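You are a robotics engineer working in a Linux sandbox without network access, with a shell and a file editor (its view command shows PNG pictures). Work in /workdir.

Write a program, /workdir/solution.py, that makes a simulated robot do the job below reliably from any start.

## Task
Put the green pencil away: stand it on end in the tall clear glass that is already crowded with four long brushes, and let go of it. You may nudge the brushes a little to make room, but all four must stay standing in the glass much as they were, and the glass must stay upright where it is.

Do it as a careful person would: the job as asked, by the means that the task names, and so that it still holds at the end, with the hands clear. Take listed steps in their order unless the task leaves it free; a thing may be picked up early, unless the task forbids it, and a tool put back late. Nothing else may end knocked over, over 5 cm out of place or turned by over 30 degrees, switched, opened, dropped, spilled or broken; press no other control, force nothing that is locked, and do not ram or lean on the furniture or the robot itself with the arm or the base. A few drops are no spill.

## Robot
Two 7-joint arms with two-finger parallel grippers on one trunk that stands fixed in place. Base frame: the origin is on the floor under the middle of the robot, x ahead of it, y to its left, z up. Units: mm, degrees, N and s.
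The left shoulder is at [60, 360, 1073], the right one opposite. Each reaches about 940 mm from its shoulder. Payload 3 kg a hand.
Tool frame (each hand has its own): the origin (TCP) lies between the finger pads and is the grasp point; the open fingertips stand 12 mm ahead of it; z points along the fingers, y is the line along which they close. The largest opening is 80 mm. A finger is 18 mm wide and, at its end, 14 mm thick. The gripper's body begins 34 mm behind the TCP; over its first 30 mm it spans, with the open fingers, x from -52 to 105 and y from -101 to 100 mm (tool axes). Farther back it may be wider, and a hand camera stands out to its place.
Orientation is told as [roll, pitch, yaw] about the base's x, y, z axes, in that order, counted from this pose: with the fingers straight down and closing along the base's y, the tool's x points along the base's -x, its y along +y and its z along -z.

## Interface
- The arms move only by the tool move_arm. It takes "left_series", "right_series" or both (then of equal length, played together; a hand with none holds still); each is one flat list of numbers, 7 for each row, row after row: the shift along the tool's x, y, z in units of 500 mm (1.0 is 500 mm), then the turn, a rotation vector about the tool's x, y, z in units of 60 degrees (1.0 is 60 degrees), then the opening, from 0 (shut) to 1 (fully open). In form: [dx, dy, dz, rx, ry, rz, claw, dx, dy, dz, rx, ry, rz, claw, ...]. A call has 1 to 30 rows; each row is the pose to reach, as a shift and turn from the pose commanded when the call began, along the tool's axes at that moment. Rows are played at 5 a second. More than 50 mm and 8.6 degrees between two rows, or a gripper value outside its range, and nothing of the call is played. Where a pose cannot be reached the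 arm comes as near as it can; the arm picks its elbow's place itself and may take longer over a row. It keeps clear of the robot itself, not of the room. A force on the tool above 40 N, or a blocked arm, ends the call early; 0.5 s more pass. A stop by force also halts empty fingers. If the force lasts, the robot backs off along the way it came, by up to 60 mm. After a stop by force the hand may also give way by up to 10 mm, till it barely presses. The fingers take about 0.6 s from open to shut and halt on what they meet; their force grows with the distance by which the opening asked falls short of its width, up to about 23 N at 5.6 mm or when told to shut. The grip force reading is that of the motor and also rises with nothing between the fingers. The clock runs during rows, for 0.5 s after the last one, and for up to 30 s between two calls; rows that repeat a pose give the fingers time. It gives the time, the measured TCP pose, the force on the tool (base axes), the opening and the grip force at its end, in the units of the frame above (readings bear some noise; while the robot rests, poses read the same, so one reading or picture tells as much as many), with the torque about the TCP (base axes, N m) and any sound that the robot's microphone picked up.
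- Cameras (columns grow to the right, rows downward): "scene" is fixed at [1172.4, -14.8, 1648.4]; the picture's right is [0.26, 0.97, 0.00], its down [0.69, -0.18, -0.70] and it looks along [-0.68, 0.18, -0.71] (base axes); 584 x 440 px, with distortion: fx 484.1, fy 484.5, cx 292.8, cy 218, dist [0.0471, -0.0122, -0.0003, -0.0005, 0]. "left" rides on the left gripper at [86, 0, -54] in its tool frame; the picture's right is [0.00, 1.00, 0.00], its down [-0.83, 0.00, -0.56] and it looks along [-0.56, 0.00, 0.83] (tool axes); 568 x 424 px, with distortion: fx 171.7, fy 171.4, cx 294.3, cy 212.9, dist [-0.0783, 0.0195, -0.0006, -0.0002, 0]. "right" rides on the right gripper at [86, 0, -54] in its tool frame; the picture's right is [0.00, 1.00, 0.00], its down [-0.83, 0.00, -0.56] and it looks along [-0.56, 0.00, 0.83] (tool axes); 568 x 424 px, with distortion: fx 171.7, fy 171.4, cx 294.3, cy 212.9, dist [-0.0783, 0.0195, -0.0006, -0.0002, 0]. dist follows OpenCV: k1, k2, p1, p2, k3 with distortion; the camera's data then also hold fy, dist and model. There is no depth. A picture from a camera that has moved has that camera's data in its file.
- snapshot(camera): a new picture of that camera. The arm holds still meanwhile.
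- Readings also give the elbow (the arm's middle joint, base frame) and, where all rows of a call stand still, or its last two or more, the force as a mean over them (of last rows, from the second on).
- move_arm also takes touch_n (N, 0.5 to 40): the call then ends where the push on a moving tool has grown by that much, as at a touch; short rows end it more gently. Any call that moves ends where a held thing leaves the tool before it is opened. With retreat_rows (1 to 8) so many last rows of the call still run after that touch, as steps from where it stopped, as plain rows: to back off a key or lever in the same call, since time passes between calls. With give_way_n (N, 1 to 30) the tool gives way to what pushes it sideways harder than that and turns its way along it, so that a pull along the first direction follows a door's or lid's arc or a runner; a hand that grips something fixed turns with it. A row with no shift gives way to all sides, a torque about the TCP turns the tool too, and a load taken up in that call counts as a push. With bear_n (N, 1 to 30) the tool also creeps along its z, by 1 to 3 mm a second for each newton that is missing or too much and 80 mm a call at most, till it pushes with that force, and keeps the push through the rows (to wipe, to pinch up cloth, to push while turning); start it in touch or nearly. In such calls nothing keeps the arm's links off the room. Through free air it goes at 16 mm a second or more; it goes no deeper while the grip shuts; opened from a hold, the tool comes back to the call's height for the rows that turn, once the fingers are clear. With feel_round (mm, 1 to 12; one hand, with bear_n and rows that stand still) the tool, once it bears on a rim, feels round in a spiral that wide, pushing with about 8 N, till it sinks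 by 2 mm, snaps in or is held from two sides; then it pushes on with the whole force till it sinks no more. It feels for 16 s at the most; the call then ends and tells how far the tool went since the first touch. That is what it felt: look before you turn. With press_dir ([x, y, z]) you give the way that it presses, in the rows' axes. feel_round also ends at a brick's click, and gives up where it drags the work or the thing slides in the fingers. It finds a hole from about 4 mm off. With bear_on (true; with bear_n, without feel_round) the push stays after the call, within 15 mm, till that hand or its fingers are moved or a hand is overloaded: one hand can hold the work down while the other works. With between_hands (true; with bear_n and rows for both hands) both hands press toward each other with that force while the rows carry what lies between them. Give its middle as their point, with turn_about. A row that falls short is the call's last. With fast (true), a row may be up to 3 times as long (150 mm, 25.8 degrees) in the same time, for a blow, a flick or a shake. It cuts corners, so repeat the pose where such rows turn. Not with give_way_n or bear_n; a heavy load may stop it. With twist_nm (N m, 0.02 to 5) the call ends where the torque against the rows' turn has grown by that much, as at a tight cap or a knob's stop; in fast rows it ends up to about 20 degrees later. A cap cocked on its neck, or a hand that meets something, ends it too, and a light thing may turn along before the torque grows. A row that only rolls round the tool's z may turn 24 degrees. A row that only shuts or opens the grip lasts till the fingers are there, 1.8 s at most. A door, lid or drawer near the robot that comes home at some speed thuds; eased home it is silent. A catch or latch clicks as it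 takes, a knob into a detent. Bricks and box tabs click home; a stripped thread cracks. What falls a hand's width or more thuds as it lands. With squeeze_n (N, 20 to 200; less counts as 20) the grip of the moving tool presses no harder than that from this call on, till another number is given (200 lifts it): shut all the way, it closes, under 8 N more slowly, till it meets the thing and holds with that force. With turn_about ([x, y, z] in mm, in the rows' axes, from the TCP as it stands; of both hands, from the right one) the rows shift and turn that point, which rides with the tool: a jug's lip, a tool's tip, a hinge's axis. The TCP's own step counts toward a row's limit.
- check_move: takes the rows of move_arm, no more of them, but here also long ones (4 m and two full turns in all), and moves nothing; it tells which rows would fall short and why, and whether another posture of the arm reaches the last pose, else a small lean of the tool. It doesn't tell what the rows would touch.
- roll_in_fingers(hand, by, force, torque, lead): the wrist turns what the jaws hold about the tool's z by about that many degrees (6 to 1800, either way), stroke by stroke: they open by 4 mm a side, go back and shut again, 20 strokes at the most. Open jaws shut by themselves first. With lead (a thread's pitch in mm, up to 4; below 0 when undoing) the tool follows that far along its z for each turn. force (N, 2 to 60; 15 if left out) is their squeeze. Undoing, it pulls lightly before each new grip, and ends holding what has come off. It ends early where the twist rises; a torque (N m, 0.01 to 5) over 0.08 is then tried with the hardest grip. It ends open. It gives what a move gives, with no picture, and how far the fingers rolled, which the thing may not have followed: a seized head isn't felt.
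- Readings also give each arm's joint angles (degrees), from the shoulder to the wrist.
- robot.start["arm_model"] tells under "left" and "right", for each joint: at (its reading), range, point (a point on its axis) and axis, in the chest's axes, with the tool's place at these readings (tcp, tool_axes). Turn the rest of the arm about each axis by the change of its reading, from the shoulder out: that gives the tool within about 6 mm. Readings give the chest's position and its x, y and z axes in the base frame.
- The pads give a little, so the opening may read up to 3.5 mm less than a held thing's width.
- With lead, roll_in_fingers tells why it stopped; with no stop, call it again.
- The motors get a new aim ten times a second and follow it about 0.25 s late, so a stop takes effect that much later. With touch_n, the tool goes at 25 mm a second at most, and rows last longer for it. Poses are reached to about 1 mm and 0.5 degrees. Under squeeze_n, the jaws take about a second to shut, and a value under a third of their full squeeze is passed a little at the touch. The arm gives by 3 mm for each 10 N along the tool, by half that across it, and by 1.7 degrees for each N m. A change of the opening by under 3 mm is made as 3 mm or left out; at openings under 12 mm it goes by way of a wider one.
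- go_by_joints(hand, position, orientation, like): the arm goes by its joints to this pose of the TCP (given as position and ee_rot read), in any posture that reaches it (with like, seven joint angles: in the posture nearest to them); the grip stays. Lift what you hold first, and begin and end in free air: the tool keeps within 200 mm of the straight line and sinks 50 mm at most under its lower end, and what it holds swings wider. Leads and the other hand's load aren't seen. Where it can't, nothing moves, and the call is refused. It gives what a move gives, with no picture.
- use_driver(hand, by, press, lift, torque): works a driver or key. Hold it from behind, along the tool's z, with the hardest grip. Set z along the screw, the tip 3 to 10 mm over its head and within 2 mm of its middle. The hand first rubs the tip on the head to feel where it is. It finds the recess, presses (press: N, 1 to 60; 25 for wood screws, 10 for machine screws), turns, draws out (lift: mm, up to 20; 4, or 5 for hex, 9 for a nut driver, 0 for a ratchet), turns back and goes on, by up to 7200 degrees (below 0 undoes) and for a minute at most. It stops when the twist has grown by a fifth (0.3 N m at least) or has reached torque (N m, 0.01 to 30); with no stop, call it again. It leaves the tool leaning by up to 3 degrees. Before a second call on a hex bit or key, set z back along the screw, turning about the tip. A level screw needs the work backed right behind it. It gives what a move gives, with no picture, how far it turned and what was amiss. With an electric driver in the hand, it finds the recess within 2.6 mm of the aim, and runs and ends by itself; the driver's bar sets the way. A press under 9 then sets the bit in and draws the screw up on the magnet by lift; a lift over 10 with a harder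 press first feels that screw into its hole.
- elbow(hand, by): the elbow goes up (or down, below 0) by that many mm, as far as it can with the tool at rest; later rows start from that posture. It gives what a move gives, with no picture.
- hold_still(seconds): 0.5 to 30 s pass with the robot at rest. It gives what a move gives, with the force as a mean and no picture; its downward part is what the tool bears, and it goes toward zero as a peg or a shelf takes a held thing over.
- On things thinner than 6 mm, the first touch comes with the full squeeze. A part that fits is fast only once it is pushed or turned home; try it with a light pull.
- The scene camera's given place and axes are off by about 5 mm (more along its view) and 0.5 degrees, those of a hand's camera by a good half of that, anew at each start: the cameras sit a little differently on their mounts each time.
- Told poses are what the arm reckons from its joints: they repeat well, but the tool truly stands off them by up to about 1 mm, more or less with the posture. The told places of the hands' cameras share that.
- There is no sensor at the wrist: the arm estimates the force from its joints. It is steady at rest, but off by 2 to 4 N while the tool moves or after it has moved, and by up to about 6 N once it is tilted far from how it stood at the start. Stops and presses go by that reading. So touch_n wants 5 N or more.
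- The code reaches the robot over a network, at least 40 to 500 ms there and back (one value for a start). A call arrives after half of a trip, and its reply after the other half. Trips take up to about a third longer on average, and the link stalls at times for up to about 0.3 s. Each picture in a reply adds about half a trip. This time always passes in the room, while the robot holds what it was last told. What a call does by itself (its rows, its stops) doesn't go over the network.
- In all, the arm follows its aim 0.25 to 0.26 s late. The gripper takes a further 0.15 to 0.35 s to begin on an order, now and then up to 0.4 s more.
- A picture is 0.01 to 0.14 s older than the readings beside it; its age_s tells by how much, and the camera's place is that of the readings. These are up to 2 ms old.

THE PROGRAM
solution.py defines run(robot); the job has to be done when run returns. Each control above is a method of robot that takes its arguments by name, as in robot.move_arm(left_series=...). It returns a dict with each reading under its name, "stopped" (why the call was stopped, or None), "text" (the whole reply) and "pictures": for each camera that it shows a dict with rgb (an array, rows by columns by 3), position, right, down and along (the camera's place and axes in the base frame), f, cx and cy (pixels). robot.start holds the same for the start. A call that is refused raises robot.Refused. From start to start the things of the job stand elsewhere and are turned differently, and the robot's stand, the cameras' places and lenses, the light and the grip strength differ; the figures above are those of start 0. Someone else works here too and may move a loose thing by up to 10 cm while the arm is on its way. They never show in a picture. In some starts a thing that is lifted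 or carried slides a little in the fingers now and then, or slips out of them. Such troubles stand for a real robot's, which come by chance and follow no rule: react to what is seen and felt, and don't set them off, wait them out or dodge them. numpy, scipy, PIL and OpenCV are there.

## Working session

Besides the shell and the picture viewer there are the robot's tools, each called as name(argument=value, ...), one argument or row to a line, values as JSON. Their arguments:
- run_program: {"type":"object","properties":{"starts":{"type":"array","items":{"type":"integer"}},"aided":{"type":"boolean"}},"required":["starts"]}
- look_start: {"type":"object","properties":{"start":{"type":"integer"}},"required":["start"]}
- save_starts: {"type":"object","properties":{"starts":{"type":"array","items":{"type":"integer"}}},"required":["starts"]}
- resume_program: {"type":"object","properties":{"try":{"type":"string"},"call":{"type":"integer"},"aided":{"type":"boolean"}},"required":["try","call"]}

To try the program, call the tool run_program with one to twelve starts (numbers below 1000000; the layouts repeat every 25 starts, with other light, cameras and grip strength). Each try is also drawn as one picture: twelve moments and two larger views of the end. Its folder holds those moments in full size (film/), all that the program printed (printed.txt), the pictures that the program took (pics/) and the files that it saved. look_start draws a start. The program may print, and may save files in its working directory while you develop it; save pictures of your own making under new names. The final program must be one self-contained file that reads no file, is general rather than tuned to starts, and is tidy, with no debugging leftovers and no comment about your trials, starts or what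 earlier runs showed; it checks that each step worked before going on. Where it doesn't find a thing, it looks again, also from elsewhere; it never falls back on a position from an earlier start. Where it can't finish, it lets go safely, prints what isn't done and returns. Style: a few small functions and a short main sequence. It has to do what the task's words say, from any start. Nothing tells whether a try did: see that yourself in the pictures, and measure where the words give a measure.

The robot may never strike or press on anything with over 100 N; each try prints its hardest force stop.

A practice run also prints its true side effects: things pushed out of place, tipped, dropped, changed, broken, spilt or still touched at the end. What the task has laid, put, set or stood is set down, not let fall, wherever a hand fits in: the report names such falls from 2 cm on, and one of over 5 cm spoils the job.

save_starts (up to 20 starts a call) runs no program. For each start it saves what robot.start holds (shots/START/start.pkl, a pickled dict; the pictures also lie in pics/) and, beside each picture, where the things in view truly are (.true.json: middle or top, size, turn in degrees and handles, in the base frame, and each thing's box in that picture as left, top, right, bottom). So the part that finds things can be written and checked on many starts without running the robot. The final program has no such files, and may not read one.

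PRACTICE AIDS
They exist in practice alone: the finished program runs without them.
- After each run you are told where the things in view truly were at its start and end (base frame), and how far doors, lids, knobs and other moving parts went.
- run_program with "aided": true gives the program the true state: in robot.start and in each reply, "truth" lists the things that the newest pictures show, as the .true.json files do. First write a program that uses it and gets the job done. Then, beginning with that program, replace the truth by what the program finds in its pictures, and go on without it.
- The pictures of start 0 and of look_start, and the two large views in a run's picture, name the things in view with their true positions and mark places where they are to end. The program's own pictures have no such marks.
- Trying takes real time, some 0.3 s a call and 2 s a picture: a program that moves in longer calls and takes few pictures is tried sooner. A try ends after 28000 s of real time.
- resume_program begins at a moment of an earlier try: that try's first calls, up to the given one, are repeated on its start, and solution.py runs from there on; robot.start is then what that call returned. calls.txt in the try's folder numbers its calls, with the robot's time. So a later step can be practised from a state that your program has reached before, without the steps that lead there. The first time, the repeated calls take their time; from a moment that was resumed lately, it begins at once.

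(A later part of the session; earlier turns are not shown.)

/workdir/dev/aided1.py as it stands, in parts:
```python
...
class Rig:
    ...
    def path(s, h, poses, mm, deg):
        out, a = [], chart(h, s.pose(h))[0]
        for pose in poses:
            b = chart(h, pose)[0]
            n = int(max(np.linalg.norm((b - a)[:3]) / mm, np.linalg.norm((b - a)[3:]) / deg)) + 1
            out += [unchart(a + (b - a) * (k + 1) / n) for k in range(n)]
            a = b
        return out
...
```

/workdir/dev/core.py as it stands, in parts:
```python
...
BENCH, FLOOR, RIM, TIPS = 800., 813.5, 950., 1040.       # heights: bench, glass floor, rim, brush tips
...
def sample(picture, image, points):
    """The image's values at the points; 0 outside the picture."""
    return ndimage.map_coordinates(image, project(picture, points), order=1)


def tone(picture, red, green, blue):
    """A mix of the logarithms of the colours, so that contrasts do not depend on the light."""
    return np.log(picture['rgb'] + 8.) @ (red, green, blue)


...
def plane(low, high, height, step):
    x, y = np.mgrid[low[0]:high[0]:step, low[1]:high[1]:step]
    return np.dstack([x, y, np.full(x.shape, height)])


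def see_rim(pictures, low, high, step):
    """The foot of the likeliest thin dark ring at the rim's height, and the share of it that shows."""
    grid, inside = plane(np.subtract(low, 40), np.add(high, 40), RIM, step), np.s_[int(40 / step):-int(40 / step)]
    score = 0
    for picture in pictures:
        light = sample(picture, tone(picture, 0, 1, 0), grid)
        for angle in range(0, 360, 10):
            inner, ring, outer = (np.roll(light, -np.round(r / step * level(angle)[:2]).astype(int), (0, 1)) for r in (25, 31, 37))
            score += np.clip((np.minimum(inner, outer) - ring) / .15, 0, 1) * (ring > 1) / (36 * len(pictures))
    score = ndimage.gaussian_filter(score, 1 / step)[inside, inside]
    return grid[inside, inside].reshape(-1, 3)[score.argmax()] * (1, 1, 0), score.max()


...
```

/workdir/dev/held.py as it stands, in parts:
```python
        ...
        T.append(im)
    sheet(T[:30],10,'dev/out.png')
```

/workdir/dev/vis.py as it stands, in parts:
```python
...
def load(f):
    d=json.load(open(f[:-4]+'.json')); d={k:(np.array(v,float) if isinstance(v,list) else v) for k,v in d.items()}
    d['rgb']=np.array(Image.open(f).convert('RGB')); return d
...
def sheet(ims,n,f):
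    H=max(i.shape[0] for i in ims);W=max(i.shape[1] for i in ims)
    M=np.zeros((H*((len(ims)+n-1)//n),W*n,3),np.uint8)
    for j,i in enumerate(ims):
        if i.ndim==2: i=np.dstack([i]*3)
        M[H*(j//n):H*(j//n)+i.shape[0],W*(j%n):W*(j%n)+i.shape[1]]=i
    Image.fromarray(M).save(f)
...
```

run_program(
  starts=[28,27,35,26,31,34],
  aided=true,
)

```text
start 28: the program ran to its end; ended at 359 s after 145 calls; force stops 0; side effects: pencil on the floor; picture: runs/014_start28/film.png
truly, at the start (base frame, mm): pencil middle [758.0, -169.0, 804.0], turned -56.0 degrees; tall glass middle [758.0, 225.0, 875.0], turned -80.0 degrees; art brush middle [768.0, 206.0, 926.0], turned -62.0 degrees; art brush middle [777.0, 214.0, 926.0], turned -30.0 degrees; art brush middle [779.0, 232.0, 926.0], turned 18.0 degrees; art brush middle [770.0, 241.0, 924.0], turned 14.0 degrees
truly, at the end (base frame, mm): tall glass middle [758.0, 225.0, 875.0], turned -80.0 degrees; art brush middle [768.0, 206.0, 926.0], turned -62.0 degrees; art brush middle [777.0, 214.0, 926.0], turned -30.0 degrees; art brush middle [779.0, 232.0, 926.0], turned 18.0 degrees; art brush middle [770.0, 241.0, 924.0], turned 14.0 degrees
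truly, parts that move: engraver hood turns from 0 (shut) to 135 (open) degrees: -0 at the start, -0 to -0 on the way, -0 at the end; engraver emergency stop slides from 0 (shut) to 6 (open) mm: 0 at the start, 0 to 0 on the way, 0 at the end; engraver park button slides from 0 (shut) to 3 (open) mm: -0 at the start, -0 to -0 on the way, -0 at the end
find_glass [758.2 225.7] n4 err [0.2 0.7] [0.3s]
find_pencil [ 757.4 -167.6] -55 err -1.4 0.3 0.6 [2.2s]
choose_plan DIRECT left slant 10 low to [741. 221.] way -53 checks 1 [0.4s]
Trying again: the fingers did not shut on the pencil
find_glass [758.2 225.7] n4 err [0.2 0.7] [0.3s]
find_pencil [ 794.  -224.6] -55 err -1.1 0.8 0.6 [2.1s]
choose_plan DIRECT right slant 10 low to [737. 213.] way 6 checks 1 [0.5s]
Trying again: the pencil has slipped out of the fingers
find_glass [758.3 226. ] n4 err [0.3 1. ] [0.3s]
find_pencil [ 839.  -170.9] 2 err 0.0 1.1 -0.1 [2.1s]
choose_plan DIRECT right slant 10 low to [737. 213.] way 6 checks 1 [0.4s]
Trying again: the pencil has slipped out of the fingers
find_glass [758.2 226.2] n4 err [0.2 1.2] [0.3s]
find_pencil None [19.3s]
Not done: the pencil was found neither on the bench nor in the glass.

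start 27: the program ran to its end; ended at 183 s after 74 calls; force stops 0; side effects: none; picture: runs/014_start27/film.png
truly, at the start (base frame, mm): pencil middle [811.0, -169.0, 804.0], turned -84.0 degrees; tall glass middle [770.0, 231.0, 875.0], turned -22.0 degrees; art brush middle [791.0, 229.0, 926.0], turned -3.0 degrees; art brush middle [789.0, 241.0, 926.0], turned 28.0 degrees; art brush middle [775.0, 252.0, 926.0], turned 76.0 degrees; art brush middle [763.0, 249.0, 924.0], turned 73.0 degrees; eraser middle [729.0, -300.0, 806.0], turned -90.0 degrees
truly, at the end (base frame, mm): pencil middle [769.0, 212.0, 899.0], turned 76.0 degrees; tall glass middle [770.0, 231.0, 875.0], turned -22.0 degrees; art brush middle [791.0, 229.0, 926.0], turned -3.0 degrees; art brush middle [789.0, 241.0, 926.0], turned 28.0 degrees; art brush middle [775.0, 252.0, 926.0], turned 76.0 degrees; art brush middle [763.0, 249.0, 924.0], turned 73.0 degrees; eraser middle [729.0, -300.0, 806.0], turned -90.0 degrees
truly, parts that move: engraver emergency stop slides from 0 (shut) to 6 (open) mm: 0 at the start, 0 to 0 on the way, 0 at the end
find_glass [770.  231.2] n4 err [0.  0.2] [0.3s]
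find_pencil [ 811.2 -168.8] -85 err -0.2 0.3 -0.5 [2.2s]
choose_plan RELAY right slant 0 n3 to [775. -50.] way 0 checks 2 [1.0s]
find_glass [770.  231.2] n4 err [0.  0.2] [0.3s]
find_pencil [762.4  -0.4] -75 err 0.5 0.3 -0.4 [2.1s]
choose_plan DIRECT left slant 0 n7 to [769. 209.] way 48 checks 1 [0.5s]
see_sag 3.41718189950948 inhand [-0.   0.3  4.2] sag 3.2 [0.1s]
find_glass [770.2 231. ] n4 err [0.2 0. ] [0.3s]
Done: the pencil stands in the glass, and the brushes are as they were.

start 35: the program ran to its end; ended at 273 s after 115 calls; force stops 0; side effects: pencil on the floor; picture: runs/014_start35/film.png
truly, at the start (base frame, mm): pencil middle [745.0, -168.0, 804.0], turned 118.0 degrees; tall glass middle [808.0, 255.0, 875.0], turned -105.0 degrees; art brush middle [809.0, 234.0, 926.0], turned -87.0 degrees; art brush middle [820.0, 237.0, 926.0], turned -56.0 degrees; art brush middle [830.0, 252.0, 926.0], turned -8.0 degrees; art brush middle [826.0, 264.0, 924.0], turned -11.0 degrees
truly, at the end (base frame, mm): pencil middle [478.0, -120.0, 4.0], turned -172.0 degrees; tall glass middle [808.0, 255.0, 875.0], turned -105.0 degrees; art brush middle [809.0, 234.0, 926.0], turned -87.0 degrees; art brush middle [820.0, 237.0, 926.0], turned -56.0 degrees; art brush middle [830.0, 252.0, 926.0], turned -8.0 degrees; art brush middle [826.0, 264.0, 924.0], turned -11.0 degrees
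find_glass [806.5 254.3] n4 err [-1.5 -0.7] [0.3s]
find_pencil [ 743.9 -168.2] 118 err 0.4 1.1 0.1 [2.2s]
choose_plan RELAY right slant 0 n3 to [775. -50.] way 0 checks 2 [1.1s]
find_glass [806.5 254.2] n4 err [-1.5 -0.8] [0.3s]
find_pencil [775.1 -49.8] -75 err 0.5 -1.1 0.2 [2.1s]
choose_plan DIRECT left slant 20 low to [789. 260.] way -83 checks 1 [0.5s]
Trying again: the pencil has slipped out of the fingers
find_glass [806.5 254.3] n4 err [-1.5 -0.7] [0.3s]
find_pencil None [14.3s]
Not done: the pencil was found neither on the bench nor in the glass.

start 26: the program ran to its end; ended at 387 s after 163 calls; force stops 0; side effects: none; picture: runs/014_start26/film.png
truly, at the start (base frame, mm): pencil middle [801.0, -37.0, 804.0], turned 116.0 degrees; tall glass middle [737.0, 202.0, 875.0], turned -31.0 degrees; art brush middle [757.0, 197.0, 926.0], turned -13.0 degrees; art brush middle [758.0, 209.0, 926.0], turned 18.0 degrees; art brush middle [746.0, 222.0, 926.0], turned 66.0 degrees; art brush middle [733.0, 221.0, 924.0], turned 63.0 degrees
truly, at the end (base frame, mm): pencil middle [733.0, 182.0, 900.0], turned 76.0 degrees; tall glass middle [737.0, 202.0, 875.0], turned -31.0 degrees; art brush middle [757.0, 197.0, 926.0], turned -13.0 degrees; art brush middle [758.0, 209.0, 926.0], turned 18.0 degrees; art brush middle [746.0, 222.0, 926.0], turned 66.0 degrees; art brush middle [733.0, 221.0, 924.0], turned 63.0 degrees
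truly, parts that move: engraver hood turns from 0 (shut) to 135 (open) degrees: -0 at the start, -0 to -0 on the way, -0 at the end
find_glass [737.  200.8] n4 err [ 0.  -1.2] [0.3s]
find_pencil [800.1 -37.3] 116 err 0.2 1.0 -0.2 [2.2s]
choose_plan RELAY left slant 22 n7 to [790. 426.] way -120 checks 3 [1.4s]
Trying again: the fingers did not shut on the pencil
find_glass [737.2 200.8] n4 err [ 0.2 -1.2] [0.3s]
find_pencil [750.  -91.6] 116 err -0.0 -1.1 0.0 [2.1s]
choose_plan DIRECT right slant 10 low to [728. 185.] way -5 checks 1 [0.7s]
Trying again: the pencil has slipped out of the fingers
find_glass [736.8 201.2] n4 err [-0.2 -0.8] [0.3s]
find_pencil [ 752.6 -231.9] 53 err 0.4 -0.4 -0.1 [2.1s]
choose_plan DIRECT right slant 10 low to [723. 187.] way -11 checks 1 [0.6s]
see_sag 0.26929219048576 inhand [0.7 0.9 1.6] sag 1.4 [0.1s]
find_glass [736.7 201. ] n4 err [-0.3 -1. ] [0.3s]
find_pencil None [21.1s]
Not done: the pencil was found neither on the bench nor in the glass.

start 31: the program ran to its end; ended at 278 s after 125 calls; force stops 0; side effects: none; picture: runs/014_start31/film.png
truly, at the start (base frame, mm): pencil middle [780.0, -80.0, 804.0], turned -141.0 degrees; tall glass middle [784.0, 171.0, 875.0], turned -89.0 degrees; art brush middle [791.0, 151.0, 926.0], turned -71.0 degrees; art brush middle [801.0, 157.0, 926.0], turned -40.0 degrees; art brush middle [806.0, 174.0, 926.0], turned 8.0 degrees; art brush middle [798.0, 185.0, 924.0], turned 5.0 degrees
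truly, at the end (base frame, mm): pencil middle [769.0, 159.0, 900.0], turned 59.0 degrees; tall glass middle [784.0, 171.0, 875.0], turned -89.0 degrees; art brush middle [791.0, 151.0, 926.0], turned -71.0 degrees; art brush middle [801.0, 157.0, 926.0], turned -40.0 degrees; art brush middle [806.0, 174.0, 926.0], turned 8.0 degrees; art brush middle [798.0, 185.0, 924.0], turned 5.0 degrees
truly, parts that move: engraver emergency stop slides from 0 (shut) to 6 (open) mm: 0 at the start, 0 to 0 on the way, 0 at the end
find_glass [781.3 170.5] n4 err [-2.7 -0.5] [0.3s]
find_pencil [780.  -79.9] -141 err -0.1 -0.1 0.3 [2.2s]
choose_plan RELAY right slant 0 n3 to [725. -50.] way 0 checks 2 [1.1s]
find_glass [781.2 170.5] n4 err [-2.8 -0.5] [0.3s]
find_pencil [724.3 -50.2] -90 err 0.2 -0.7 -0.2 [2.1s]
choose_plan DIRECT left slant 0 n7 to [762. 169.] way -60 checks 1 [0.6s]
see_sag 0.7832437436269557 inhand [0.7 0.  0.1] sag 0.1 [0.1s]
Trying again: the pencil has slipped out of the fingers
find_glass [781.2 170.5] n4 err [-2.8 -0.5] [0.3s]
find_pencil [706. 166.] -67 err -1.1 -2.8 -0.0 [2.1s]
choose_plan DIRECT left slant 10 n7 to [763. 171.] way -65 checks 1 [0.6s]
Trying again: the pencil has slipped out of the fingers
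find_glass [781.3 170.5] n4 err [-2.7 -0.5] [0.3s]
find_pencil [696.6 180.3] -67 err -0.6 -3.4 -0.0 [2.1s]
choose_plan DIRECT left slant 20 n7 to [763. 172.] way -71 checks 1 [0.4s]
see_sag 7.437404486204448 inhand [ 3.6 -0.4  9. ] sag 7.4 [0.1s]
find_glass [781.2 170.5] n4 err [-2.8 -0.5] [0.3s]
Done: the pencil stands in the glass, and the brushes are as they were.

start 34: the program ran to its end; ended at 178 s after 80 calls; force stops 0; side effects: none; picture: runs/014_start34/film.png
truly, at the start (base frame, mm): pencil middle [791.0, -58.0, 804.0], turned -89.0 degrees; tall glass middle [707.0, -29.0, 875.0], turned 51.0 degrees; art brush middle [715.0, -10.0, 926.0], turned 69.0 degrees; art brush middle [703.0, -8.0, 926.0], turned 100.0 degrees; art brush middle [688.0, -18.0, 926.0], turned 148.0 degrees; art brush middle [687.0, -30.0, 924.0], turned 145.0 degrees
truly, at the end (base frame, mm): pencil middle [726.0, -29.0, 900.0], turned 173.0 degrees; tall glass middle [707.0, -29.0, 875.0], turned 51.0 degrees; art brush middle [715.0, -10.0, 926.0], turned 69.0 degrees; art brush middle [703.0, -8.0, 926.0], turned 100.0 degrees; art brush middle [688.0, -18.0, 926.0], turned 148.0 degrees; art brush middle [687.0, -30.0, 924.0], turned 145.0 degrees
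find_glass [706.8 -27.7] n4 err [-0.2  1.3] [0.3s]
find_pencil [791.2 -57.2] -89 err -0.8 0.2 0.2 [2.2s]
choose_plan RELAY right slant 22 n3 to [ 766. -458.] way 105 checks 3 [0.8s]
find_glass [706.7 -27.7] n4 err [-0.3  1.3] [0.3s]
find_pencil [ 749.7 -400.3] -75 err -0.5 0.9 0.4 [4.2s]
choose_plan DIRECT right slant 0 n7 to [724. -36.] way 90 checks 2 [0.3s]
see_sag 0.02088131619584921 inhand [-1.2  1.  -0.3] sag -0.3 [0.1s]
find_glass [707.  -27.8] n4 err [0.  1.2] [0.3s]
Done: the pencil stands in the glass, and the brushes are as they were.
```

```bash
cd /workdir && for s in 28 35 26 31; do echo "== $s"; grep -v -E "^(rest|views_around|park|  check)" runs/014_start$s/trace.txt | cut -c1-260; done
```

```text
== 28
find_glass [758.2 225.7] n4 err [0.2 0.7] [0.3s]
find_pencil [ 757.4 -167.6] -55 err -1.4 0.3 0.6 [2.2s]
choose_plan DIRECT left slant 10 low to [741. 221.] way -53 checks 1 [0.4s]
pick_up left [ 715.7 -108.7  883.6] err [-0.8 -0.3  0.2] [ 28  57  12  62  -8  53 -18] F [1.8, 0.0, -0.2] open 28.5 t 48.0  
lower left [ 716.9 -108.9  831.5] err [ 0.4 -0.5  0.1] [ 28  62  11  61  -8  49 -18] F [1.6, -0.3, -0.4] open 28.5 t 49.3  
lower left [ 716.5 -108.1  813.7] err [-0.   0.3  6.3] [ 28  64  11  60  -8  48 -18] F [0.7, 1.2, 1.3] open 28.5 t 51.8  stopped in row 9 (left hand): the force on the tool changed by as much as was asked; the commanded pose now lies on the row's line, as far 
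grip 0 0.0 F [0.7, 1.1, 1.1] [ 716.6 -108.1  813.7]
grip 28 28.1 F [0.7, 1.2, 1.0] [ 716.6 -108.1  813.7]
find_glass [758.2 225.7] n4 err [0.2 0.7] [0.3s]
find_pencil [ 794.  -224.6] -55 err -1.1 0.8 0.6 [2.1s]
choose_plan DIRECT right slant 10 low to [737. 213.] way 6 checks 1 [0.5s]
pick_up right [ 753.7 -166.7  881.7] err [ 0.5 -1.3 -1.7] [ 15  41   3  87 -15  50  82] F [1.3, 0.4, 0.7] open 27.8 t 104.5  
lower right [ 753.5 -165.5  832.4] err [ 0.3 -0.1  1. ] [ 15  46   2  86 -16  46  83] F [0.6, -0.5, 1.2] open 27.8 t 105.8  
lower right [ 753.7 -165.6  813.6] err [ 0.5 -0.2  6.2] [ 16  48   2  86 -16  44  84] F [0.2, 0.5, 0.8] open 27.8 t 108.3  stopped in row 9 (right hand): the force on the tool changed by as much as was asked; the commanded pose now lies on the row's line, as f
grip 0 6.7 F [0.2, 0.6, 0.6] [ 753.9 -165.6  813.6]
pick_up right [ 752.2 -165.9  883.7] err [-1.  -0.5  0.3] [ 16  41   2  88 -15  49  82] F [0.4, 0.1, -0.3] open 6.7 t 112.2  inhand [-0.5 -0.6  0.5] sag 0.3 
stand_in_glass right [ 767.1 -165.5  933.6] err [  47.1 -165.5 -286.4] [ 17  33   1  98 -43  33  41] F [1.1, -0.4, -1.5] open 0.0 t 114.8  inhand [ 60.5  27.6 123.8] sag 69.1 stopped in row 11 (right hand): the held thing left the tool; the commanded pose is n
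find_glass [758.3 226. ] n4 err [0.3 1. ] [0.3s]
find_pencil [ 839.  -170.9] 2 err 0.0 1.1 -0.1 [2.1s]
choose_plan DIRECT right slant 10 low to [737. 213.] way 6 checks 1 [0.4s]
pick_up right [ 766.7 -172.8  883.4] err [-0.3  0.5  0. ] [12 40  4 91 -7 40 17] F [0.1, 0.8, 1.3] open 27.8 t 160.7  
lower right [ 767.2 -173.4  831.4] err [ 0.2 -0.1  0. ] [13 45  3 90 -7 35 18] F [1.0, 0.0, 0.6] open 27.8 t 162.0  
lower right [ 766.6 -173.3  813.5] err [-0.4 -0.   6.1] [13 47  2 90 -8 33 18] F [0.2, 0.9, 0.5] open 27.8 t 164.4  stopped in row 8 (right hand): the force on the tool changed by as much as was asked; the commanded pose now lies on the row's line, as far alon
grip 0 6.7 F [0.4, 0.4, 0.4] [ 766.6 -173.3  813.6]
pick_up right [ 766.9 -173.7  883.1] err [-0.1 -0.4 -0.3] [12 40  3 91 -6 40 17] F [1.5, 0.8, 0.3] open 6.7 t 168.4  inhand [-0.1 -0.8  0.5] sag 0.3 
stand_in_glass right [ 719.3    0.7 1220.3] err [-0.7  0.7  0.3] [  53   16  -22   98 -100   37  -62] F [3.1, -0.7, -2.2] open 0.0 t 176.8  inhand [-261.2    1.3    0.8] sag -13.5 stopped in row 11 (right hand): the held thing left the tool; the commanded pose
find_glass [758.2 226.2] n4 err [0.2 1.2] [0.3s]
find_pencil None [19.3s]
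== 35
find_glass [806.5 254.3] n4 err [-1.5 -0.7] [0.3s]
find_pencil [ 743.9 -168.2] 118 err 0.4 1.1 0.1 [2.2s]
choose_plan RELAY right slant 0 n3 to [775. -50.] way 0 checks 2 [1.1s]
pick_up right [ 743.6 -169.6  881.2] err [-0.3 -1.4 -0.8] [  12   41    5   87   -4   52 -100] F [-0.1, 1.0, 0.5] open 28.2 t 45.7  
lower right [ 744.8 -168.8  829.6] err [ 0.9 -0.6 -0.4] [  12   46    5   87   -5   48 -100] F [0.1, -0.3, 1.8] open 28.2 t 47.0  
lower right [ 743.8 -167.8  812.4] err [-0.1  0.4  6.4] [  13   48    3   86   -4   46 -101] F [0.7, -0.4, 1.6] open 28.2 t 49.4  stopped in row 8 (right hand): the force on the tool changed by as much as was asked; the commanded pose now lies on the row's lin
grip 0 6.0 F [0.5, -0.4, 1.6] [ 743.9 -167.8  812.4]
pick_up right [ 743.8 -168.5  841.6] err [-0.1 -0.3 -0.4] [  13   44    4   87   -3   49 -100] F [-0.6, -0.3, -0.7] open 6.0 t 52.5  inhand [0.5 0.  0.6] sag 3.6 
lay_down right [774.6 -49.4 842.2] err [-0.4  0.6  0.2] [ 38  63 -26  58  26  64  88] F [-0.9, -0.1, 0.7] open 5.2 t 59.4  inhand [0.2 0.5 2.2] sag 1.4 
lower right [775.3 -50.  829.8] err [ 0.3  0.  -0.2] [ 38  64 -26  57  27  64  89] F [-0.7, -0.1, 0.2] open 5.2 t 60.4  inhand [ 1.  -0.   1.8] sag 6.0 
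lower right [774.9 -50.1 813.8] err [-0.1 -0.1  7.8] [ 38  66 -26  58  27  62  88] F [0.0, 0.6, 1.8] open 5.2 t 62.6  inhand [0.1 0.1 1.8] sag 0.5 stopped in row 8 (right hand): the force on the tool changed by as much as was asked; the commanded pose now lies
grip 24 24.2 F [-0.3, 0.7, 1.7] [774.9 -50.1 813.8]
find_glass [806.5 254.2] n4 err [-1.5 -0.8] [0.3s]
find_pencil [775.1 -49.8] -75 err 0.5 -1.1 0.2 [2.1s]
choose_plan DIRECT left slant 20 low to [789. 260.] way -83 checks 1 [0.5s]
pick_up left [757.3  21.1 884.1] err [ 1.1  1.4 -0.3] [ 17  48   8  79  14  42 -62] F [1.7, 1.8, -1.9] open 28.2 t 111.7  
lower left [755.9  20.1 831.9] err [-0.3  0.4 -0.5] [ 17  53   9  79  14  38 -63] F [0.4, 1.2, -1.4] open 28.2 t 112.9  
lower left [756.1  19.7 814.1] err [-0.1 -0.   5.7] [ 17  55   9  78  14  37 -63] F [2.4, 0.5, 0.1] open 28.2 t 115.2  stopped in row 8 (left hand): the force on the tool changed by as much as was asked; the commanded pose now lies on the row's line, as far al
grip 0 6.5 F [2.4, 0.4, -0.1] [756.1  19.7 814.1]
pick_up left [756.1  20.1 884.3] err [-0.1  0.4 -0.1] [ 16  48  10  79  13  42 -62] F [1.8, 0.4, -1.4] open 6.5 t 118.9  inhand [1.1 0.6 1.8] sag 1.7 
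stand_in_glass left [ 799.5  -81.3 1069.4] err [  79.5  -81.3 -150.6] [16 44 18 72 76 28 75] F [4.0, -0.7, -2.9] open 0.0 t 126.0  inhand [-261.4  182.4   52.5] sag -13.2 stopped in row 5 (left hand): the held thing left the tool; the commanded pose is now the
find_glass [806.5 254.3] n4 err [-1.5 -0.7] [0.3s]
find_pencil None [14.3s]
== 26
find_glass [737.  200.8] n4 err [ 0.  -1.2] [0.3s]
find_pencil [800.1 -37.3] 116 err 0.2 1.0 -0.2 [2.2s]
choose_plan RELAY left slant 22 n7 to [790. 426.] way -120 checks 3 [1.4s]
pick_up left [786.5 -11.9 886.8] err [-0.5 -1.6  2.3] [ 19  54  10  69  10  41 -48] F [-0.8, 0.0, 0.6] open 28.1 t 46.8  
lower left [787.  -10.5 832.3] err [ 0.  -0.2 -0.2] [ 19  60  10  67  10  38 -49] F [-0.9, -0.9, 0.4] open 28.1 t 48.1  
lower left [786.7  -9.8 814.1] err [-0.3  0.5  5.6] [ 19  62  10  66  10  36 -48] F [-1.5, -1.3, -0.2] open 28.1 t 50.5  stopped in row 8 (left hand): the force on the tool changed by as much as was asked; the commanded pose now lies on the row's line, as far 
grip 0 0.0 F [-1.5, -1.5, -0.2] [786.7  -9.8 814.1]
grip 28 28.1 F [-1.7, -1.4, -0.4] [786.7  -9.8 814.1]
find_glass [737.2 200.8] n4 err [ 0.2 -1.2] [0.3s]
find_pencil [750.  -91.6] 116 err -0.0 -1.1 0.0 [2.1s]
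choose_plan DIRECT right slant 10 low to [728. 185.] way -5 checks 1 [0.7s]
pick_up right [ 779.9 -154.2  882.8] err [-1.7  2.1 -0.6] [  11   50    5   70    7   62 -106] F [0.3, -0.2, -0.1] open 28.5 t 101.5  
lower right [ 781.5 -156.3  831.8] err [-0.1 -0.   0.4] [  12   55    3   70    9   58 -108] F [-0.1, -0.2, 0.8] open 28.5 t 102.8  
lower right [ 781.8 -156.4  813.8] err [ 0.2 -0.1  6.4] [  11   56    4   69    8   57 -108] F [0.3, -0.7, 0.2] open 28.5 t 105.3  stopped in row 9 (right hand): the force on the tool changed by as much as was asked; the commanded pose now lies on the row's li
grip 0 6.7 F [0.2, -0.6, 0.0] [ 781.7 -156.4  813.8]
pick_up right [ 781.7 -155.6  882.8] err [ 0.1  0.7 -0.6] [  11   51    4   69    8   63 -106] F [0.2, -0.9, -1.0] open 6.7 t 109.1  inhand [-0.4  0.8  0.2] sag 0.1 
stand_in_glass right [ 799.5 -156.3 1206.7] err [  79.5 -156.3  -13.3] [ 76  41 -76  96 -64  12 -70] F [3.2, 3.6, -0.5] open 0.0 t 113.5  inhand [-311.2  107.6   30.4] sag -9.6 stopped in row 19 (right hand): the held thing left the tool; the commanded pose is
find_glass [736.8 201.2] n4 err [-0.2 -0.8] [0.3s]
find_pencil [ 752.6 -231.9] 53 err 0.4 -0.4 -0.1 [2.1s]
choose_plan DIRECT right slant 10 low to [723. 187.] way -11 checks 1 [0.6s]
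pick_up right [ 708.7 -289.1  883.8] err [-0.5  0.3  0.4] [  5  29   0 109  12  36 -57] F [-0.8, 0.1, -0.4] open 28.1 t 158.6  
lower right [ 709.9 -288.9  831.8] err [0.7 0.5 0.4] [  4  35   1 108  13  31 -58] F [0.3, -0.7, 1.1] open 28.1 t 159.9  
lower right [ 709.3 -289.3  813.9] err [0.1 0.1 6.5] [  4  37   2 108  13  28 -59] F [0.4, 0.4, 0.5] open 28.1 t 162.4  stopped in row 9 (right hand): the force on the tool changed by as much as was asked; the commanded pose now lies on the row's line, as far 
grip 0 6.7 F [0.5, 0.4, 0.4] [ 709.4 -289.1  813.8]
pick_up right [ 708.8 -290.   883. ] err [-0.4 -0.6 -0.4] [  4  29   1 109  12  36 -57] F [0.1, -0.9, -0.3] open 6.7 t 166.1  inhand [1.3 0.7 1.3] sag 1.3 
stand_in_glass right [ 719.3    0.3 1218.4] err [-0.7  0.3 -1.6] [ 89  31 -71  98 -79  19 -64] F [3.7, 2.0, -0.2] open 6.7 t 173.9  inhand [0.7 1.2 0.8] sag 0.8 
check_hang left [ 595.   284.4 1210. ] err [ 0.  -0.6  0. ] [ 16 -15 -18 124  47  59 -89] F [-0.5, 0.3, -1.2] open 79.9 t 176.4  inhand [-94.6   9.5 253.6] sag 41.8 
see_sag 0.26929219048576 inhand [0.7 0.9 1.6] sag 1.4 [0.1s]
stand_in_glass right [ 722.6  186.4 1137.6] err [-0.6 -0.2  1.3] [ 75  55 -50  65 -51  40 -78] F [3.7, 2.9, -0.5] open 6.7 t 181.8  inhand [-0.6  1.1  1.1] sag 0.7 
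stand_in_glass right [722.7 186.7 984.7] err [-0.5  0.1 -0.6] [ 74  67 -49  65 -54  38 -64] F [3.0, 2.5, 1.1] open 6.7 t 188.6  inhand [-0.5  1.1  1.6] sag 1.0 
stand_in_glass right [723.4 186.2 972.1] err [ 0.2 -0.4  9.8] [ 74  68 -49  65 -54  38 -63] F [3.7, 4.3, -0.6] open 6.7 t 190.8  inhand [-0.1  0.7  0.6] sag 0.4 stopped in row 7 (right hand): the force on the tool changed by as much as was asked; the commanded
grip 15 14.4 F [3.2, 3.6, -0.8] [723.4 186.4 972.2]
stand_in_glass right [ 722.8  187.2 1010.9] err [-0.4  0.6 -0.4] [ 74  64 -49  66 -54  39 -66] F [3.5, 3.6, -1.2] open 14.4 t 194.6  
stand_in_glass right [ 723.   185.3 1220. ] err [-0.2 -1.3  0. ] [ 71  50 -44  57 -50  45 -88] F [3.2, 3.2, -1.3] open 14.4 t 196.7  
find_glass [736.7 201. ] n4 err [-0.3 -1. ] [0.3s]
find_pencil None [21.1s]
== 31
find_glass [781.3 170.5] n4 err [-2.7 -0.5] [0.3s]
find_pencil [780.  -79.9] -141 err -0.1 -0.1 0.3 [2.2s]
choose_plan RELAY right slant 0 n3 to [725. -50.] way 0 checks 2 [1.1s]
pick_up right [781.  -81.  882.4] err [ 1.  -1.1  0.4] [ 17  55   6  62  -6  63 -16] F [-0.4, 0.2, 1.1] open 28.4 t 45.1  
lower right [779.3 -79.2 829.3] err [-0.7  0.7 -0.7] [ 18  59   6  62  -6  59 -16] F [-0.7, 0.7, 0.0] open 28.4 t 46.3  
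lower right [780.3 -80.1 812.4] err [ 0.3 -0.2  6.4] [ 18  61   6  61  -6  58 -16] F [0.0, 0.2, 0.3] open 28.4 t 48.5  stopped in row 8 (right hand): the force on the tool changed by as much as was asked; the commanded pose now lies on the row's line, as far a
grip 0 5.9 F [-0.2, 0.2, 0.3] [780.2 -80.1 812.3]
pick_up right [779.8 -79.7 841.5] err [-0.2  0.2 -0.5] [ 18  58   6  62  -6  60 -15] F [-0.5, -0.6, -0.6] open 5.9 t 51.9  inhand [ 0.  -0.4  0.5] sag 0.0 
lay_down right [725.7 -50.  843.1] err [0.7 0.  1.1] [ 13  50  16  79 -15  53 -58] F [0.0, 0.9, -0.3] open 5.9 t 54.1  inhand [0.  0.7 1.1] sag 0.0 
lower right [725.1 -49.9 829.9] err [ 0.1  0.1 -0.1] [ 14  51  15  79 -15  52 -58] F [-0.4, 0.4, -0.2] open 5.9 t 55.0  inhand [0.1 0.1 0.9] sag 0.7 
lower right [724.7 -50.3 812.4] err [-0.3 -0.3  6.4] [ 14  53  15  78 -15  51 -57] F [0.1, 0.0, 0.2] open 5.9 t 57.4  inhand [-0.3 -0.3  0.4] sag -2.1 stopped in row 8 (right hand): the force on the tool changed by as much as was asked; the commanded pose now 
grip 24 23.9 F [0.2, -0.1, 0.2] [724.7 -50.3 812.4]
find_glass [781.2 170.5] n4 err [-2.8 -0.5] [0.3s]
find_pencil [724.3 -50.2] -90 err 0.2 -0.7 -0.2 [2.1s]
choose_plan DIRECT left slant 0 n7 to [762. 169.] way -60 checks 1 [0.6s]
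pick_up left [725.4  22.5 881.9] err [ 0.9  0.7 -0.1] [ 20  48   9  74  -8  58 -59] F [0.7, -1.2, 0.5] open 27.8 t 105.4  
lower left [723.4  21.6 829.5] err [-1.1 -0.2 -0.5] [ 21  53   9  75  -9  53 -58] F [0.2, -0.9, 0.7] open 27.8 t 106.7  
lower left [725.   21.9 811.7] err [0.5 0.1 5.7] [ 21  55   9  74  -9  52 -59] F [0.6, -1.2, 0.7] open 27.8 t 109.0  stopped in row 8 (left hand): the force on the tool changed by as much as was asked; the commanded pose now lies on the row's line, as far alon
grip 0 6.6 F [0.7, -1.2, 0.2] [725.   21.9 811.7]
pick_up left [724.5  21.7 881.9] err [-0.  -0.1 -0.1] [ 20  48  10  74  -8  59 -59] F [0.8, -1.6, 0.1] open 6.6 t 112.8  inhand [-0.7 -0.   0.2] sag 0.1 
stand_in_glass left [ 719.6   -0.2 1220.3] err [-0.4 -0.2  0.3] [  6  16  19 100 114  44  50] F [0.7, 0.4, -0.6] open 6.6 t 122.3  inhand [0.5 0.4 0.9] sag 0.7 
check_hang right [ 595.7 -285.5 1209.6] err [ 0.7 -0.5 -0.4] [ 17 -15 -18 124  47  59 -89] F [-0.6, 0.6, -0.3] open 79.6 t 124.8  inhand [-90.9  -6.4 261.1] sag 52.5 
see_sag 0.7832437436269557 inhand [0.7 0.  0.1] sag 0.1 [0.1s]
stand_in_glass left [ 745.6  102.6 1219.5] err [-16.8 -66.3  83.2] [ -1  14  15 103 108  52  54] F [1.6, 1.7, -0.4] open 0.0 t 129.9  inhand [-265.5   27.   -13.6] sag -7.3 stopped in row 4 (left hand): the held thing left the tool; the commanded pose is now t
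find_glass [781.2 170.5] n4 err [-2.8 -0.5] [0.3s]
find_pencil [706. 166.] -67 err -1.1 -2.8 -0.0 [2.1s]
choose_plan DIRECT left slant 10 n7 to [763. 171.] way -65 checks 1 [0.6s]
pick_up left [678.5 231.6 883.8] err [ 0.6 -0.6  0.4] [  9  26   2 113  13  35 -67] F [1.0, -0.6, 0.8] open 28.5 t 167.9  
lower left [677.8 231.7 831.4] err [-0.1 -0.5  0. ] [  8  32   3 113  14  30 -68] F [1.4, -1.1, 0.6] open 28.5 t 169.2  
lower left [678.2 232.4 812.9] err [0.3 0.2 5.5] [  8  34   3 112  14  28 -68] F [1.5, -1.1, 1.4] open 28.5 t 171.7  stopped in row 9 (left hand): the force on the tool changed by as much as was asked; the commanded pose now lies on the row's line, as far alon
grip 0 6.6 F [1.4, -1.0, 1.3] [678.2 232.4 812.9]
pick_up left [677.  232.4 883.6] err [-0.9  0.2  0.2] [  8  26   3 114  12  36 -66] F [0.5, 0.1, -0.7] open 7.7 t 175.8  inhand [23.   0.8 58.1] sag 42.5 
stand_in_glass left [677.6 233.2 892.1] err [ -42.4  233.2 -327.9] [  8  25   2 114  12  36 -66] F [0.3, -1.6, 0.0] open 0.0 t 176.6  inhand [28.3 -0.4 74.7] sag 49.6 stopped in row 1 (left hand): the held thing left the tool; the commanded pose is now the mea
find_glass [781.3 170.5] n4 err [-2.7 -0.5] [0.3s]
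find_pencil [696.6 180.3] -67 err -0.6 -3.4 -0.0 [2.1s]
choose_plan DIRECT left slant 20 n7 to [763. 172.] way -71 checks 1 [0.4s]
pick_up left [669.1 246.9 884.1] err [ 0.6  0.3 -0.3] [  7  24   2 118  32  31 -86] F [0.8, -0.5, 0.7] open 28.1 t 217.3  
lower left [668.7 246.3 833.4] err [ 0.2 -0.3  1. ] [  7  30   2 117  37  27 -90] F [2.5, 0.5, 1.0] open 28.1 t 218.6  
lower left [668.8 246.3 813.9] err [ 0.3 -0.3  5.5] [  6  32   3 116  38  25 -91] F [1.4, -0.4, 2.4] open 28.1 t 221.0  stopped in row 9 (left hand): the force on the tool changed by as much as was asked; the commanded pose now lies on the row's line, as far a
grip 0 6.6 F [1.8, -0.7, 2.8] [668.8 246.3 814.2]
pick_up left [667.6 246.8 883.3] err [-0.9  0.2 -1.1] [  8  24   1 118  33  31 -86] F [2.3, -0.9, -0.5] open 6.5 t 224.8  inhand [-1.   1.1  0.2] sag -0.2 
stand_in_glass left [ 719.6   -0.1 1219.8] err [-0.4 -0.1 -0.2] [18 14  8 96 81 35 80] F [2.8, 1.5, 0.2] open 6.5 t 233.3  inhand [ 3.5 -0.6  9.1] sag 7.5 
check_hang right [ 595.2 -285.5 1209.8] err [ 0.2 -0.5 -0.2] [ 18 -15 -19 124  47  59 -89] F [-0.6, 1.1, -0.7] open 79.6 t 235.8  inhand [-92.8 -14.6 230.8] sag 31.2 
see_sag 7.437404486204448 inhand [ 3.6 -0.4  9. ] sag 7.4 [0.1s]
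stand_in_glass left [ 762.7  171.8 1136.4] err [-0.6  0.  -0. ] [ 8 20 -3 96 72 58 73] F [2.9, 0.4, 0.0] open 6.5 t 242.1  inhand [ 2.8 -0.4  9. ] sag 7.1 
stand_in_glass left [763.6 171.8 984.8] err [ 0.3  0.  -0.6] [ 6 31  0 99 81 54 56] F [3.0, -0.1, 0.5] open 6.5 t 248.8  inhand [ 2.5 -0.7  9.4] sag 7.2 
stand_in_glass left [763.8 172.4 974.1] err [ 0.5  0.6 11.7] [ 6 32  0 99 82 53 55] F [2.7, 1.2, -0.1] open 6.5 t 250.8  inhand [ 3.5 -0.3  9.7] sag 7.8 stopped in row 7 (left hand): the force on the tool changed by as much as was asked; the commanded pose now
grip 15 15.5 F [2.8, 1.1, -0.3] [763.7 172.3 974.1]
stand_in_glass left [ 763.5  172.1 1011.5] err [0.2 0.3 0.1] [ 6 28  0 99 80 54 59] F [2.1, 0.7, -0.1] open 15.5 t 254.4  
stand_in_glass left [ 763.7  171.8 1219.3] err [ 0.4  0.  -0.7] [ 6 17 -2 89 67 61 83] F [3.3, 1.0, -0.6] open 15.5 t 256.4  
find_glass [781.2 170.5] n4 err [-2.8 -0.5] [0.3s]
```

View /workdir/runs/014_start35/film.png

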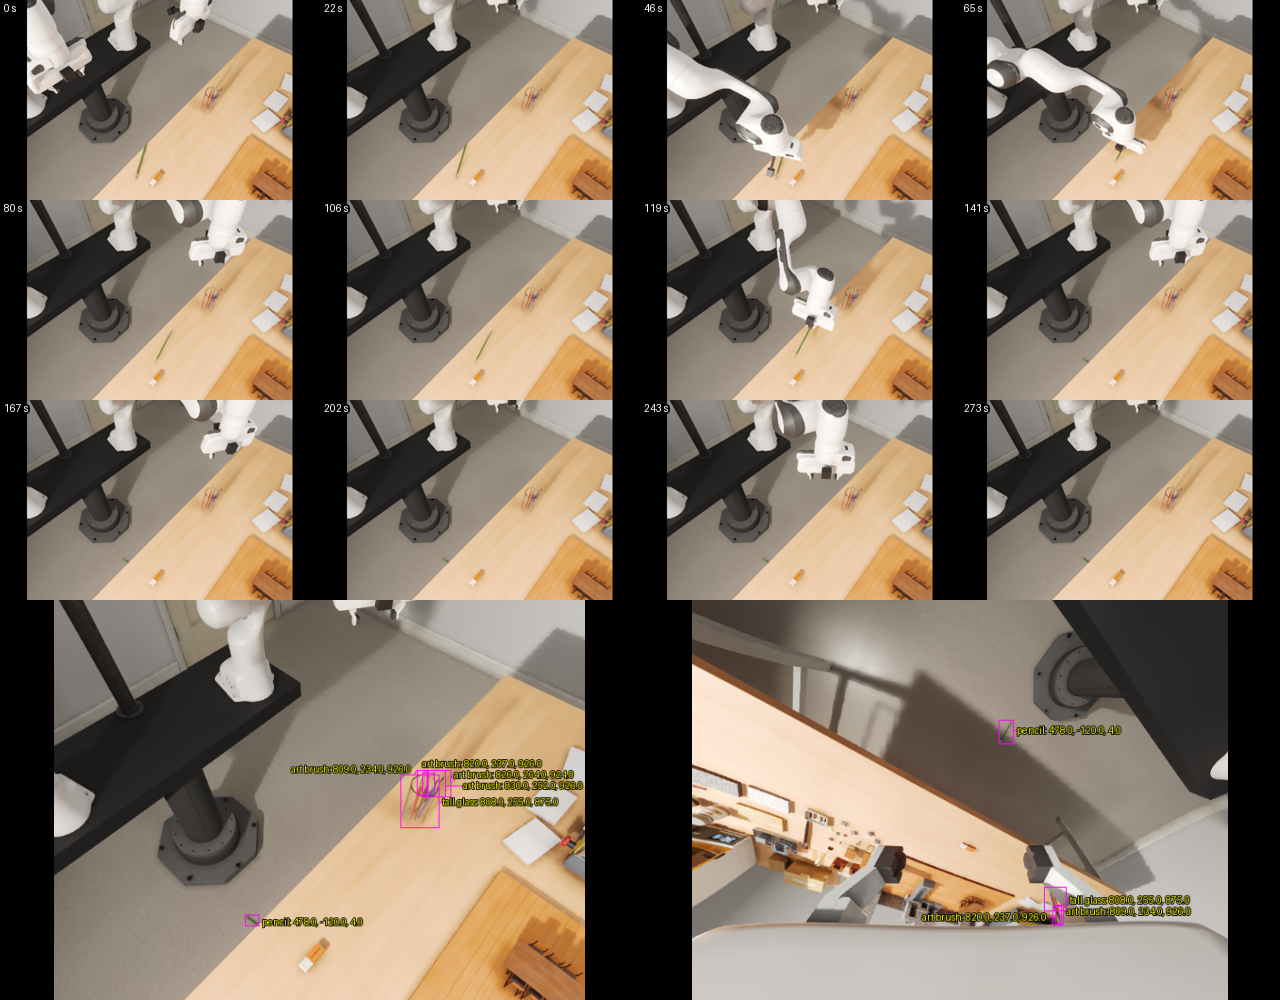

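```bash
cd /workdir && ls runs | sed 's/_start.*//' | uniq -c | tr '\n' ';'; echo; python - <<'E'
import glob,re,numpy as np
rows=[]
for f in sorted(glob.glob('runs/*/trace.txt')):
    L=open(f).read().splitlines()
    for i,l in enumerate(L):
        if 'left the tool' in l:
            m=re.match(r'(\w+) (left|right) \[([^\]]*)\]',l)
            if not m: continue
            p=np.array(m[3].split(),float)
            nxt=[x for x in L[i:] if x.startswith('find_pencil')]
            q=re.match(r'find_pencil \[([^\]]*)\] (-?\d+)',nxt[0]) if nxt else None
            ih=re.search(r'inhand \[([^\]]*)\]',l)
            print(f.split('/')[1],m[1],p.round(), 'end',(np.array(q[1].split(),float).round(),q[2]) if q else (nxt[0][:30] if nxt else None))
E
python -c "import mujoco" 2>&1; python -c "import pybullet" 2>&1
```

```text
      1 002;      4 003;      1 004;     12 005;      6 006;      9 007;      2 008;     12 009;      6 012;      6 013;      6 014;
006_start11 pick_up [703. -30. 868.] end (array([748.,  24.]), '49')
006_start7 stand_in_glass [ 742.   94. 1019.] end (array([776.,  32.]), '-61')
006_start7 stand_in_glass [ 741.   95. 1027.] end (array([759.,  58.]), '-60')
006_start7 stand_in_glass [ 723.  121. 1107.] end (array([757.,  59.]), '-61')
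006_start7 pick_up [721. 122. 863.] end (array([755.,  60.]), '-61')
007_start6 stand_in_glass [ 699.   41. 1172.] end (array([696., -35.]), '-89')
008_start6 lay_down [726. -50. 842.] end (array([724., -51.]), '-91')
008_start6 pick_up [725.  22. 863.] end (array([722., -48.]), '-91')
008_start6 stand_in_glass [ 707.   32. 1027.] end (array([710.,  -4.]), '-87')
008_start6 pick_up [727.  20. 870.] end (array([725., -49.]), '-91')
009_start25 pick_up [644. -69. 871.] end (array([ 630., -138.]), '-100')
009_start26 lay_down [7.650e+02 1.000e+00 1.089e+03] end (array([762.,   8.]), '121')
009_start26 stand_in_glass [ 753.  451. 1162.] end (array([781., 503.]), '-110')
009_start26 pick_up [806. 570. 859.] end (array([782., 503.]), '-111')
009_start27 pick_up [757.  19. 867.] end (array([774., -48.]), '-76')
009_start27 stand_in_glass [ 740.   29. 1151.] end (array([765., -44.]), '-76')
009_start27 stand_in_glass [ 735.   32. 1170.] end (array([761., -41.]), '-76')
009_start29 pick_up [729. -30. 868.] end (array([745., -97.]), '-77')
009_start29 pick_up [729. -29. 881.] end (array([743., -90.]), '-77')
009_start29 stand_in_glass [ 722.  -76. 1080.] end (array([ 756., -139.]), '-60')
009_start29 lay_down [ 772. -148.  842.] end (array([ 760., -144.]), '-56')
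009_start29 lay_down [728. -81. 963.] end (array([792., -99.]), '-16')
009_start29 pick_up [831. 318. 881.] end (array([852., 255.]), '-76')
009_start35 pick_up [757.  19. 884.] end (array([771., -38.]), '-75')
009_start35 pick_up [752.  32. 867.] end (array([770., -35.]), '-75')
009_start35 pick_up [751.  34. 884.] end (array([767., -28.]), '-74')
009_start35 pick_up [747.  42. 884.] end (array([766., -27.]), '-74')
012_start25 stand_in_glass [643. -70. 867.] end (array([ 631., -138.]), '-100')
012_start28 stand_in_glass [ 716. -109.  864.] end (array([ 756., -167.]), '-55')
012_start28 lower [ 714. -108.  832.] end (array([ 756., -169.]), '-55')
012_start28 stand_in_glass [ 699.  -97. 1028.] end (array([ 732., -143.]), '-55')
012_start36 stand_in_glass [ 702.  -53. 1179.] end (array([740.,  -5.]), '61')
012_start36 lay_down [701. -69. 884.] end (array([735.,  -7.]), '61')
013_start28 pick_up [ 717. -108.  872.] end (array([ 756., -164.]), '-57')
013_start28 stand_in_glass [ 728.  -92. 1191.] end find_pencil None [19.2s]
014_start26 stand_in_glass [ 800. -156. 1207.] end (array([ 753., -232.]), '53')
014_start28 stand_in_glass [ 767. -166.  934.] end (array([ 839., -171.]), '2')
014_start28 stand_in_glass [7.19e+02 1.00e+00 1.22e+03] end find_pencil None [19.3s]
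014_start31 stand_in_glass [ 746.  103. 1220.] end (array([706., 166.]), '-67')
014_start31 stand_in_glass [678. 233. 892.] end (array([697., 180.]), '-67')
014_start35 stand_in_glass [ 800.  -81. 1069.] end find_pencil None [14.3s]
Traceback (most recent call last):
  File "<string>", line 1, in <module>
    import pybullet
ModuleNotFoundError: No module named 'pybullet'
```

```bash
cd /workdir && python - <<'E'
import sys,glob,pickle,json; sys.path.insert(0,'dev')
from core import *
import vis
ims=[]
for s in range(25,40):
    st=pickle.load(open(f'shots/{s}/start.pkl','rb')); p=st['pictures']['scene']
    tr=json.load(open(glob.glob(f'shots/{s}/pics/*scene.true.json')[0]))
    tr=tr if isinstance(tr,list) else tr.get('things',tr)
    g=[t for t in tr if t['name']=='tall glass']; pe=[t for t in tr if t['name']=='pencil']
    grid=plane((500,-650),(1100,750),BENCH,4)
    im=np.dstack([sample(p,p['rgb'][...,c].astype(float),grid) for c in range(3)]).astype(np.uint8)[::-1,::-1].copy()
    for x in (600,700,800,900): cv2.line(im,(0,int((1100-x)/4)),(12,int((1100-x)/4)),(255,0,0),1); cv2.line(im,(338,int((1100-x)/4)),(350,int((1100-x)/4)),(255,0,0),1)
    cv2.putText(im,str(s),(2,12),0,.5,(0,0,255),2)
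    warm=sample(p,tone(p,1,0,-1),grid); e=[]
    for y in (-50,100,400):
        j=int((y+650)/4); col=ndimage.gaussian_filter1d(warm[:,j-3:j+4].mean(1),1,order=1)[20:65]; e.append(500+4*(20+col.argmax()))
    print(s,'edge',e,'glass',g and g[0]['centre'][:2],'pencil',pe and pe[0]['centre'][:2])
    ims.append(im)
vis.sheet(ims,3,'dev/out.png')
E
```

```text
25 edge [np.int64(740), np.int64(604), np.int64(640)] glass [641.0, 468.0] pencil [631.0, -140.0]
26 edge [np.int64(664), np.int64(660), np.int64(664)] glass [737.0, 202.0] pencil [801.0, -37.0]
27 edge [np.int64(700), np.int64(704), np.int64(608)] glass [770.0, 231.0] pencil [811.0, -169.0]
28 edge [np.int64(664), np.int64(716), np.int64(668)] glass [758.0, 225.0] pencil [758.0, -169.0]
29 edge [np.int64(648), np.int64(648), np.int64(652)] glass [772.0, 92.0] pencil [766.0, -39.0]
30 edge [np.int64(608), np.int64(608), np.int64(580)] glass [762.0, -93.0] pencil [698.0, 35.0]
31 edge [np.int64(660), np.int64(660), np.int64(660)] glass [784.0, 171.0] pencil [780.0, -80.0]
32 edge [np.int64(612), np.int64(612), np.int64(612)] glass [859.0, 238.0] pencil [779.0, 29.0]
33 edge [np.int64(608), np.int64(608), np.int64(608)] glass [810.0, 282.0] pencil [668.0, -166.0]
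34 edge [np.int64(652), np.int64(652), np.int64(648)] glass [707.0, -29.0] pencil [791.0, -58.0]
35 edge [np.int64(712), np.int64(712), np.int64(712)] glass [808.0, 255.0] pencil [745.0, -168.0]
36 edge [np.int64(580), np.int64(584), np.int64(580)] glass [697.0, 195.0] pencil [774.0, -62.0]
37 edge [np.int64(648), np.int64(648), np.int64(580)] glass [782.0, -84.0] pencil [740.0, -20.0]
38 edge [np.int64(664), np.int64(664), np.int64(664)] glass [741.0, 231.0] pencil [779.0, 81.0]
39 edge [np.int64(620), np.int64(612), np.int64(616)] glass [684.0, 270.0] pencil [818.0, 177.0]
```

```bash
cd /workdir && cat > dev/drop.py <<'E'
import mujoco, numpy as np
from scipy.spatial.transform import Rotation as R
hexv=' '.join(f'{.0042*np.cos(a):.5f} {.0042*np.sin(a):.5f} {z}' for z in (-.07,.086) for a in np.arange(6)*np.pi/3)+' 0 0 -.086'
def model(mu): return mujoco.MjModel.from_xml_string(f'''<mujoco><option timestep="0.001"/><asset><mesh name="p" vertex="{hexv}"/></asset><worldbody><geom type="plane" size="2 2 .1" friction="{mu}"/>
<body><freejoint/><geom type="mesh" mesh="p" mass=".005" friction="{mu}" solref=".005 1"/></body></worldbody></mujoco>''')
rng=np.random.default_rng(0)
for mu in (.4,.9):
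  m=model(mu)
  for h in (1000,1220):
    out=''
    for lean in (0,5,15,30,45,60,90):
        E=[]
        for k in range(25):
            d=mujoco.MjData(m); r=R.from_euler('y',lean,degrees=True)*R.from_rotvec(rng.normal(0,1.5,3),degrees=True)*R.from_euler('z',rng.uniform(0,360),degrees=True)
            d.qpos[:3]=np.array([0,0,(h-800)/1000])+r.apply([0,0,-.072]); d.qpos[3:]=np.roll(r.as_quat(),1); d.qvel[:2]=rng.normal(0,.06,2)
            mujoco.mj_step(m,d,2000); E.append(d.qpos[:2]*1000)
        E=np.array(E); out+=f' | {lean}: {E[:,0].mean():.0f}±{E[:,0].std():.0f},±{E[:,1].std():.0f}'
    print(mu,h,out)
E
python dev/drop.py
```

```text
0.4 1000  | 0: -2±65,±61 | 5: 61±41,±38 | 15: 54±8,±16 | 30: 12±9,±10 | 45: -35±10,±14 | 60: -56±9,±11 | 90: -72±10,±10
0.4 1220  | 0: 19±75,±61 | 5: 64±22,±40 | 15: 69±18,±17 | 30: 37±24,±24 | 45: -35±18,±18 | 60: -55±19,±17 | 90: -67±12,±19
0.9 1000  | 0: -13±68,±72 | 5: 75±9,±41 | 15: 52±7,±17 | 30: 15±9,±13 | 45: -8±6,±13 | 60: -46±11,±13 | 90: -75±15,±12
0.9 1220  | 0: -10±69,±76 | 5: 77±22,±48 | 15: 65±16,±20 | 30: 41±16,±18 | 45: -4±13,±22 | 60: -46±15,±22 | 90: -72±16,±17
```

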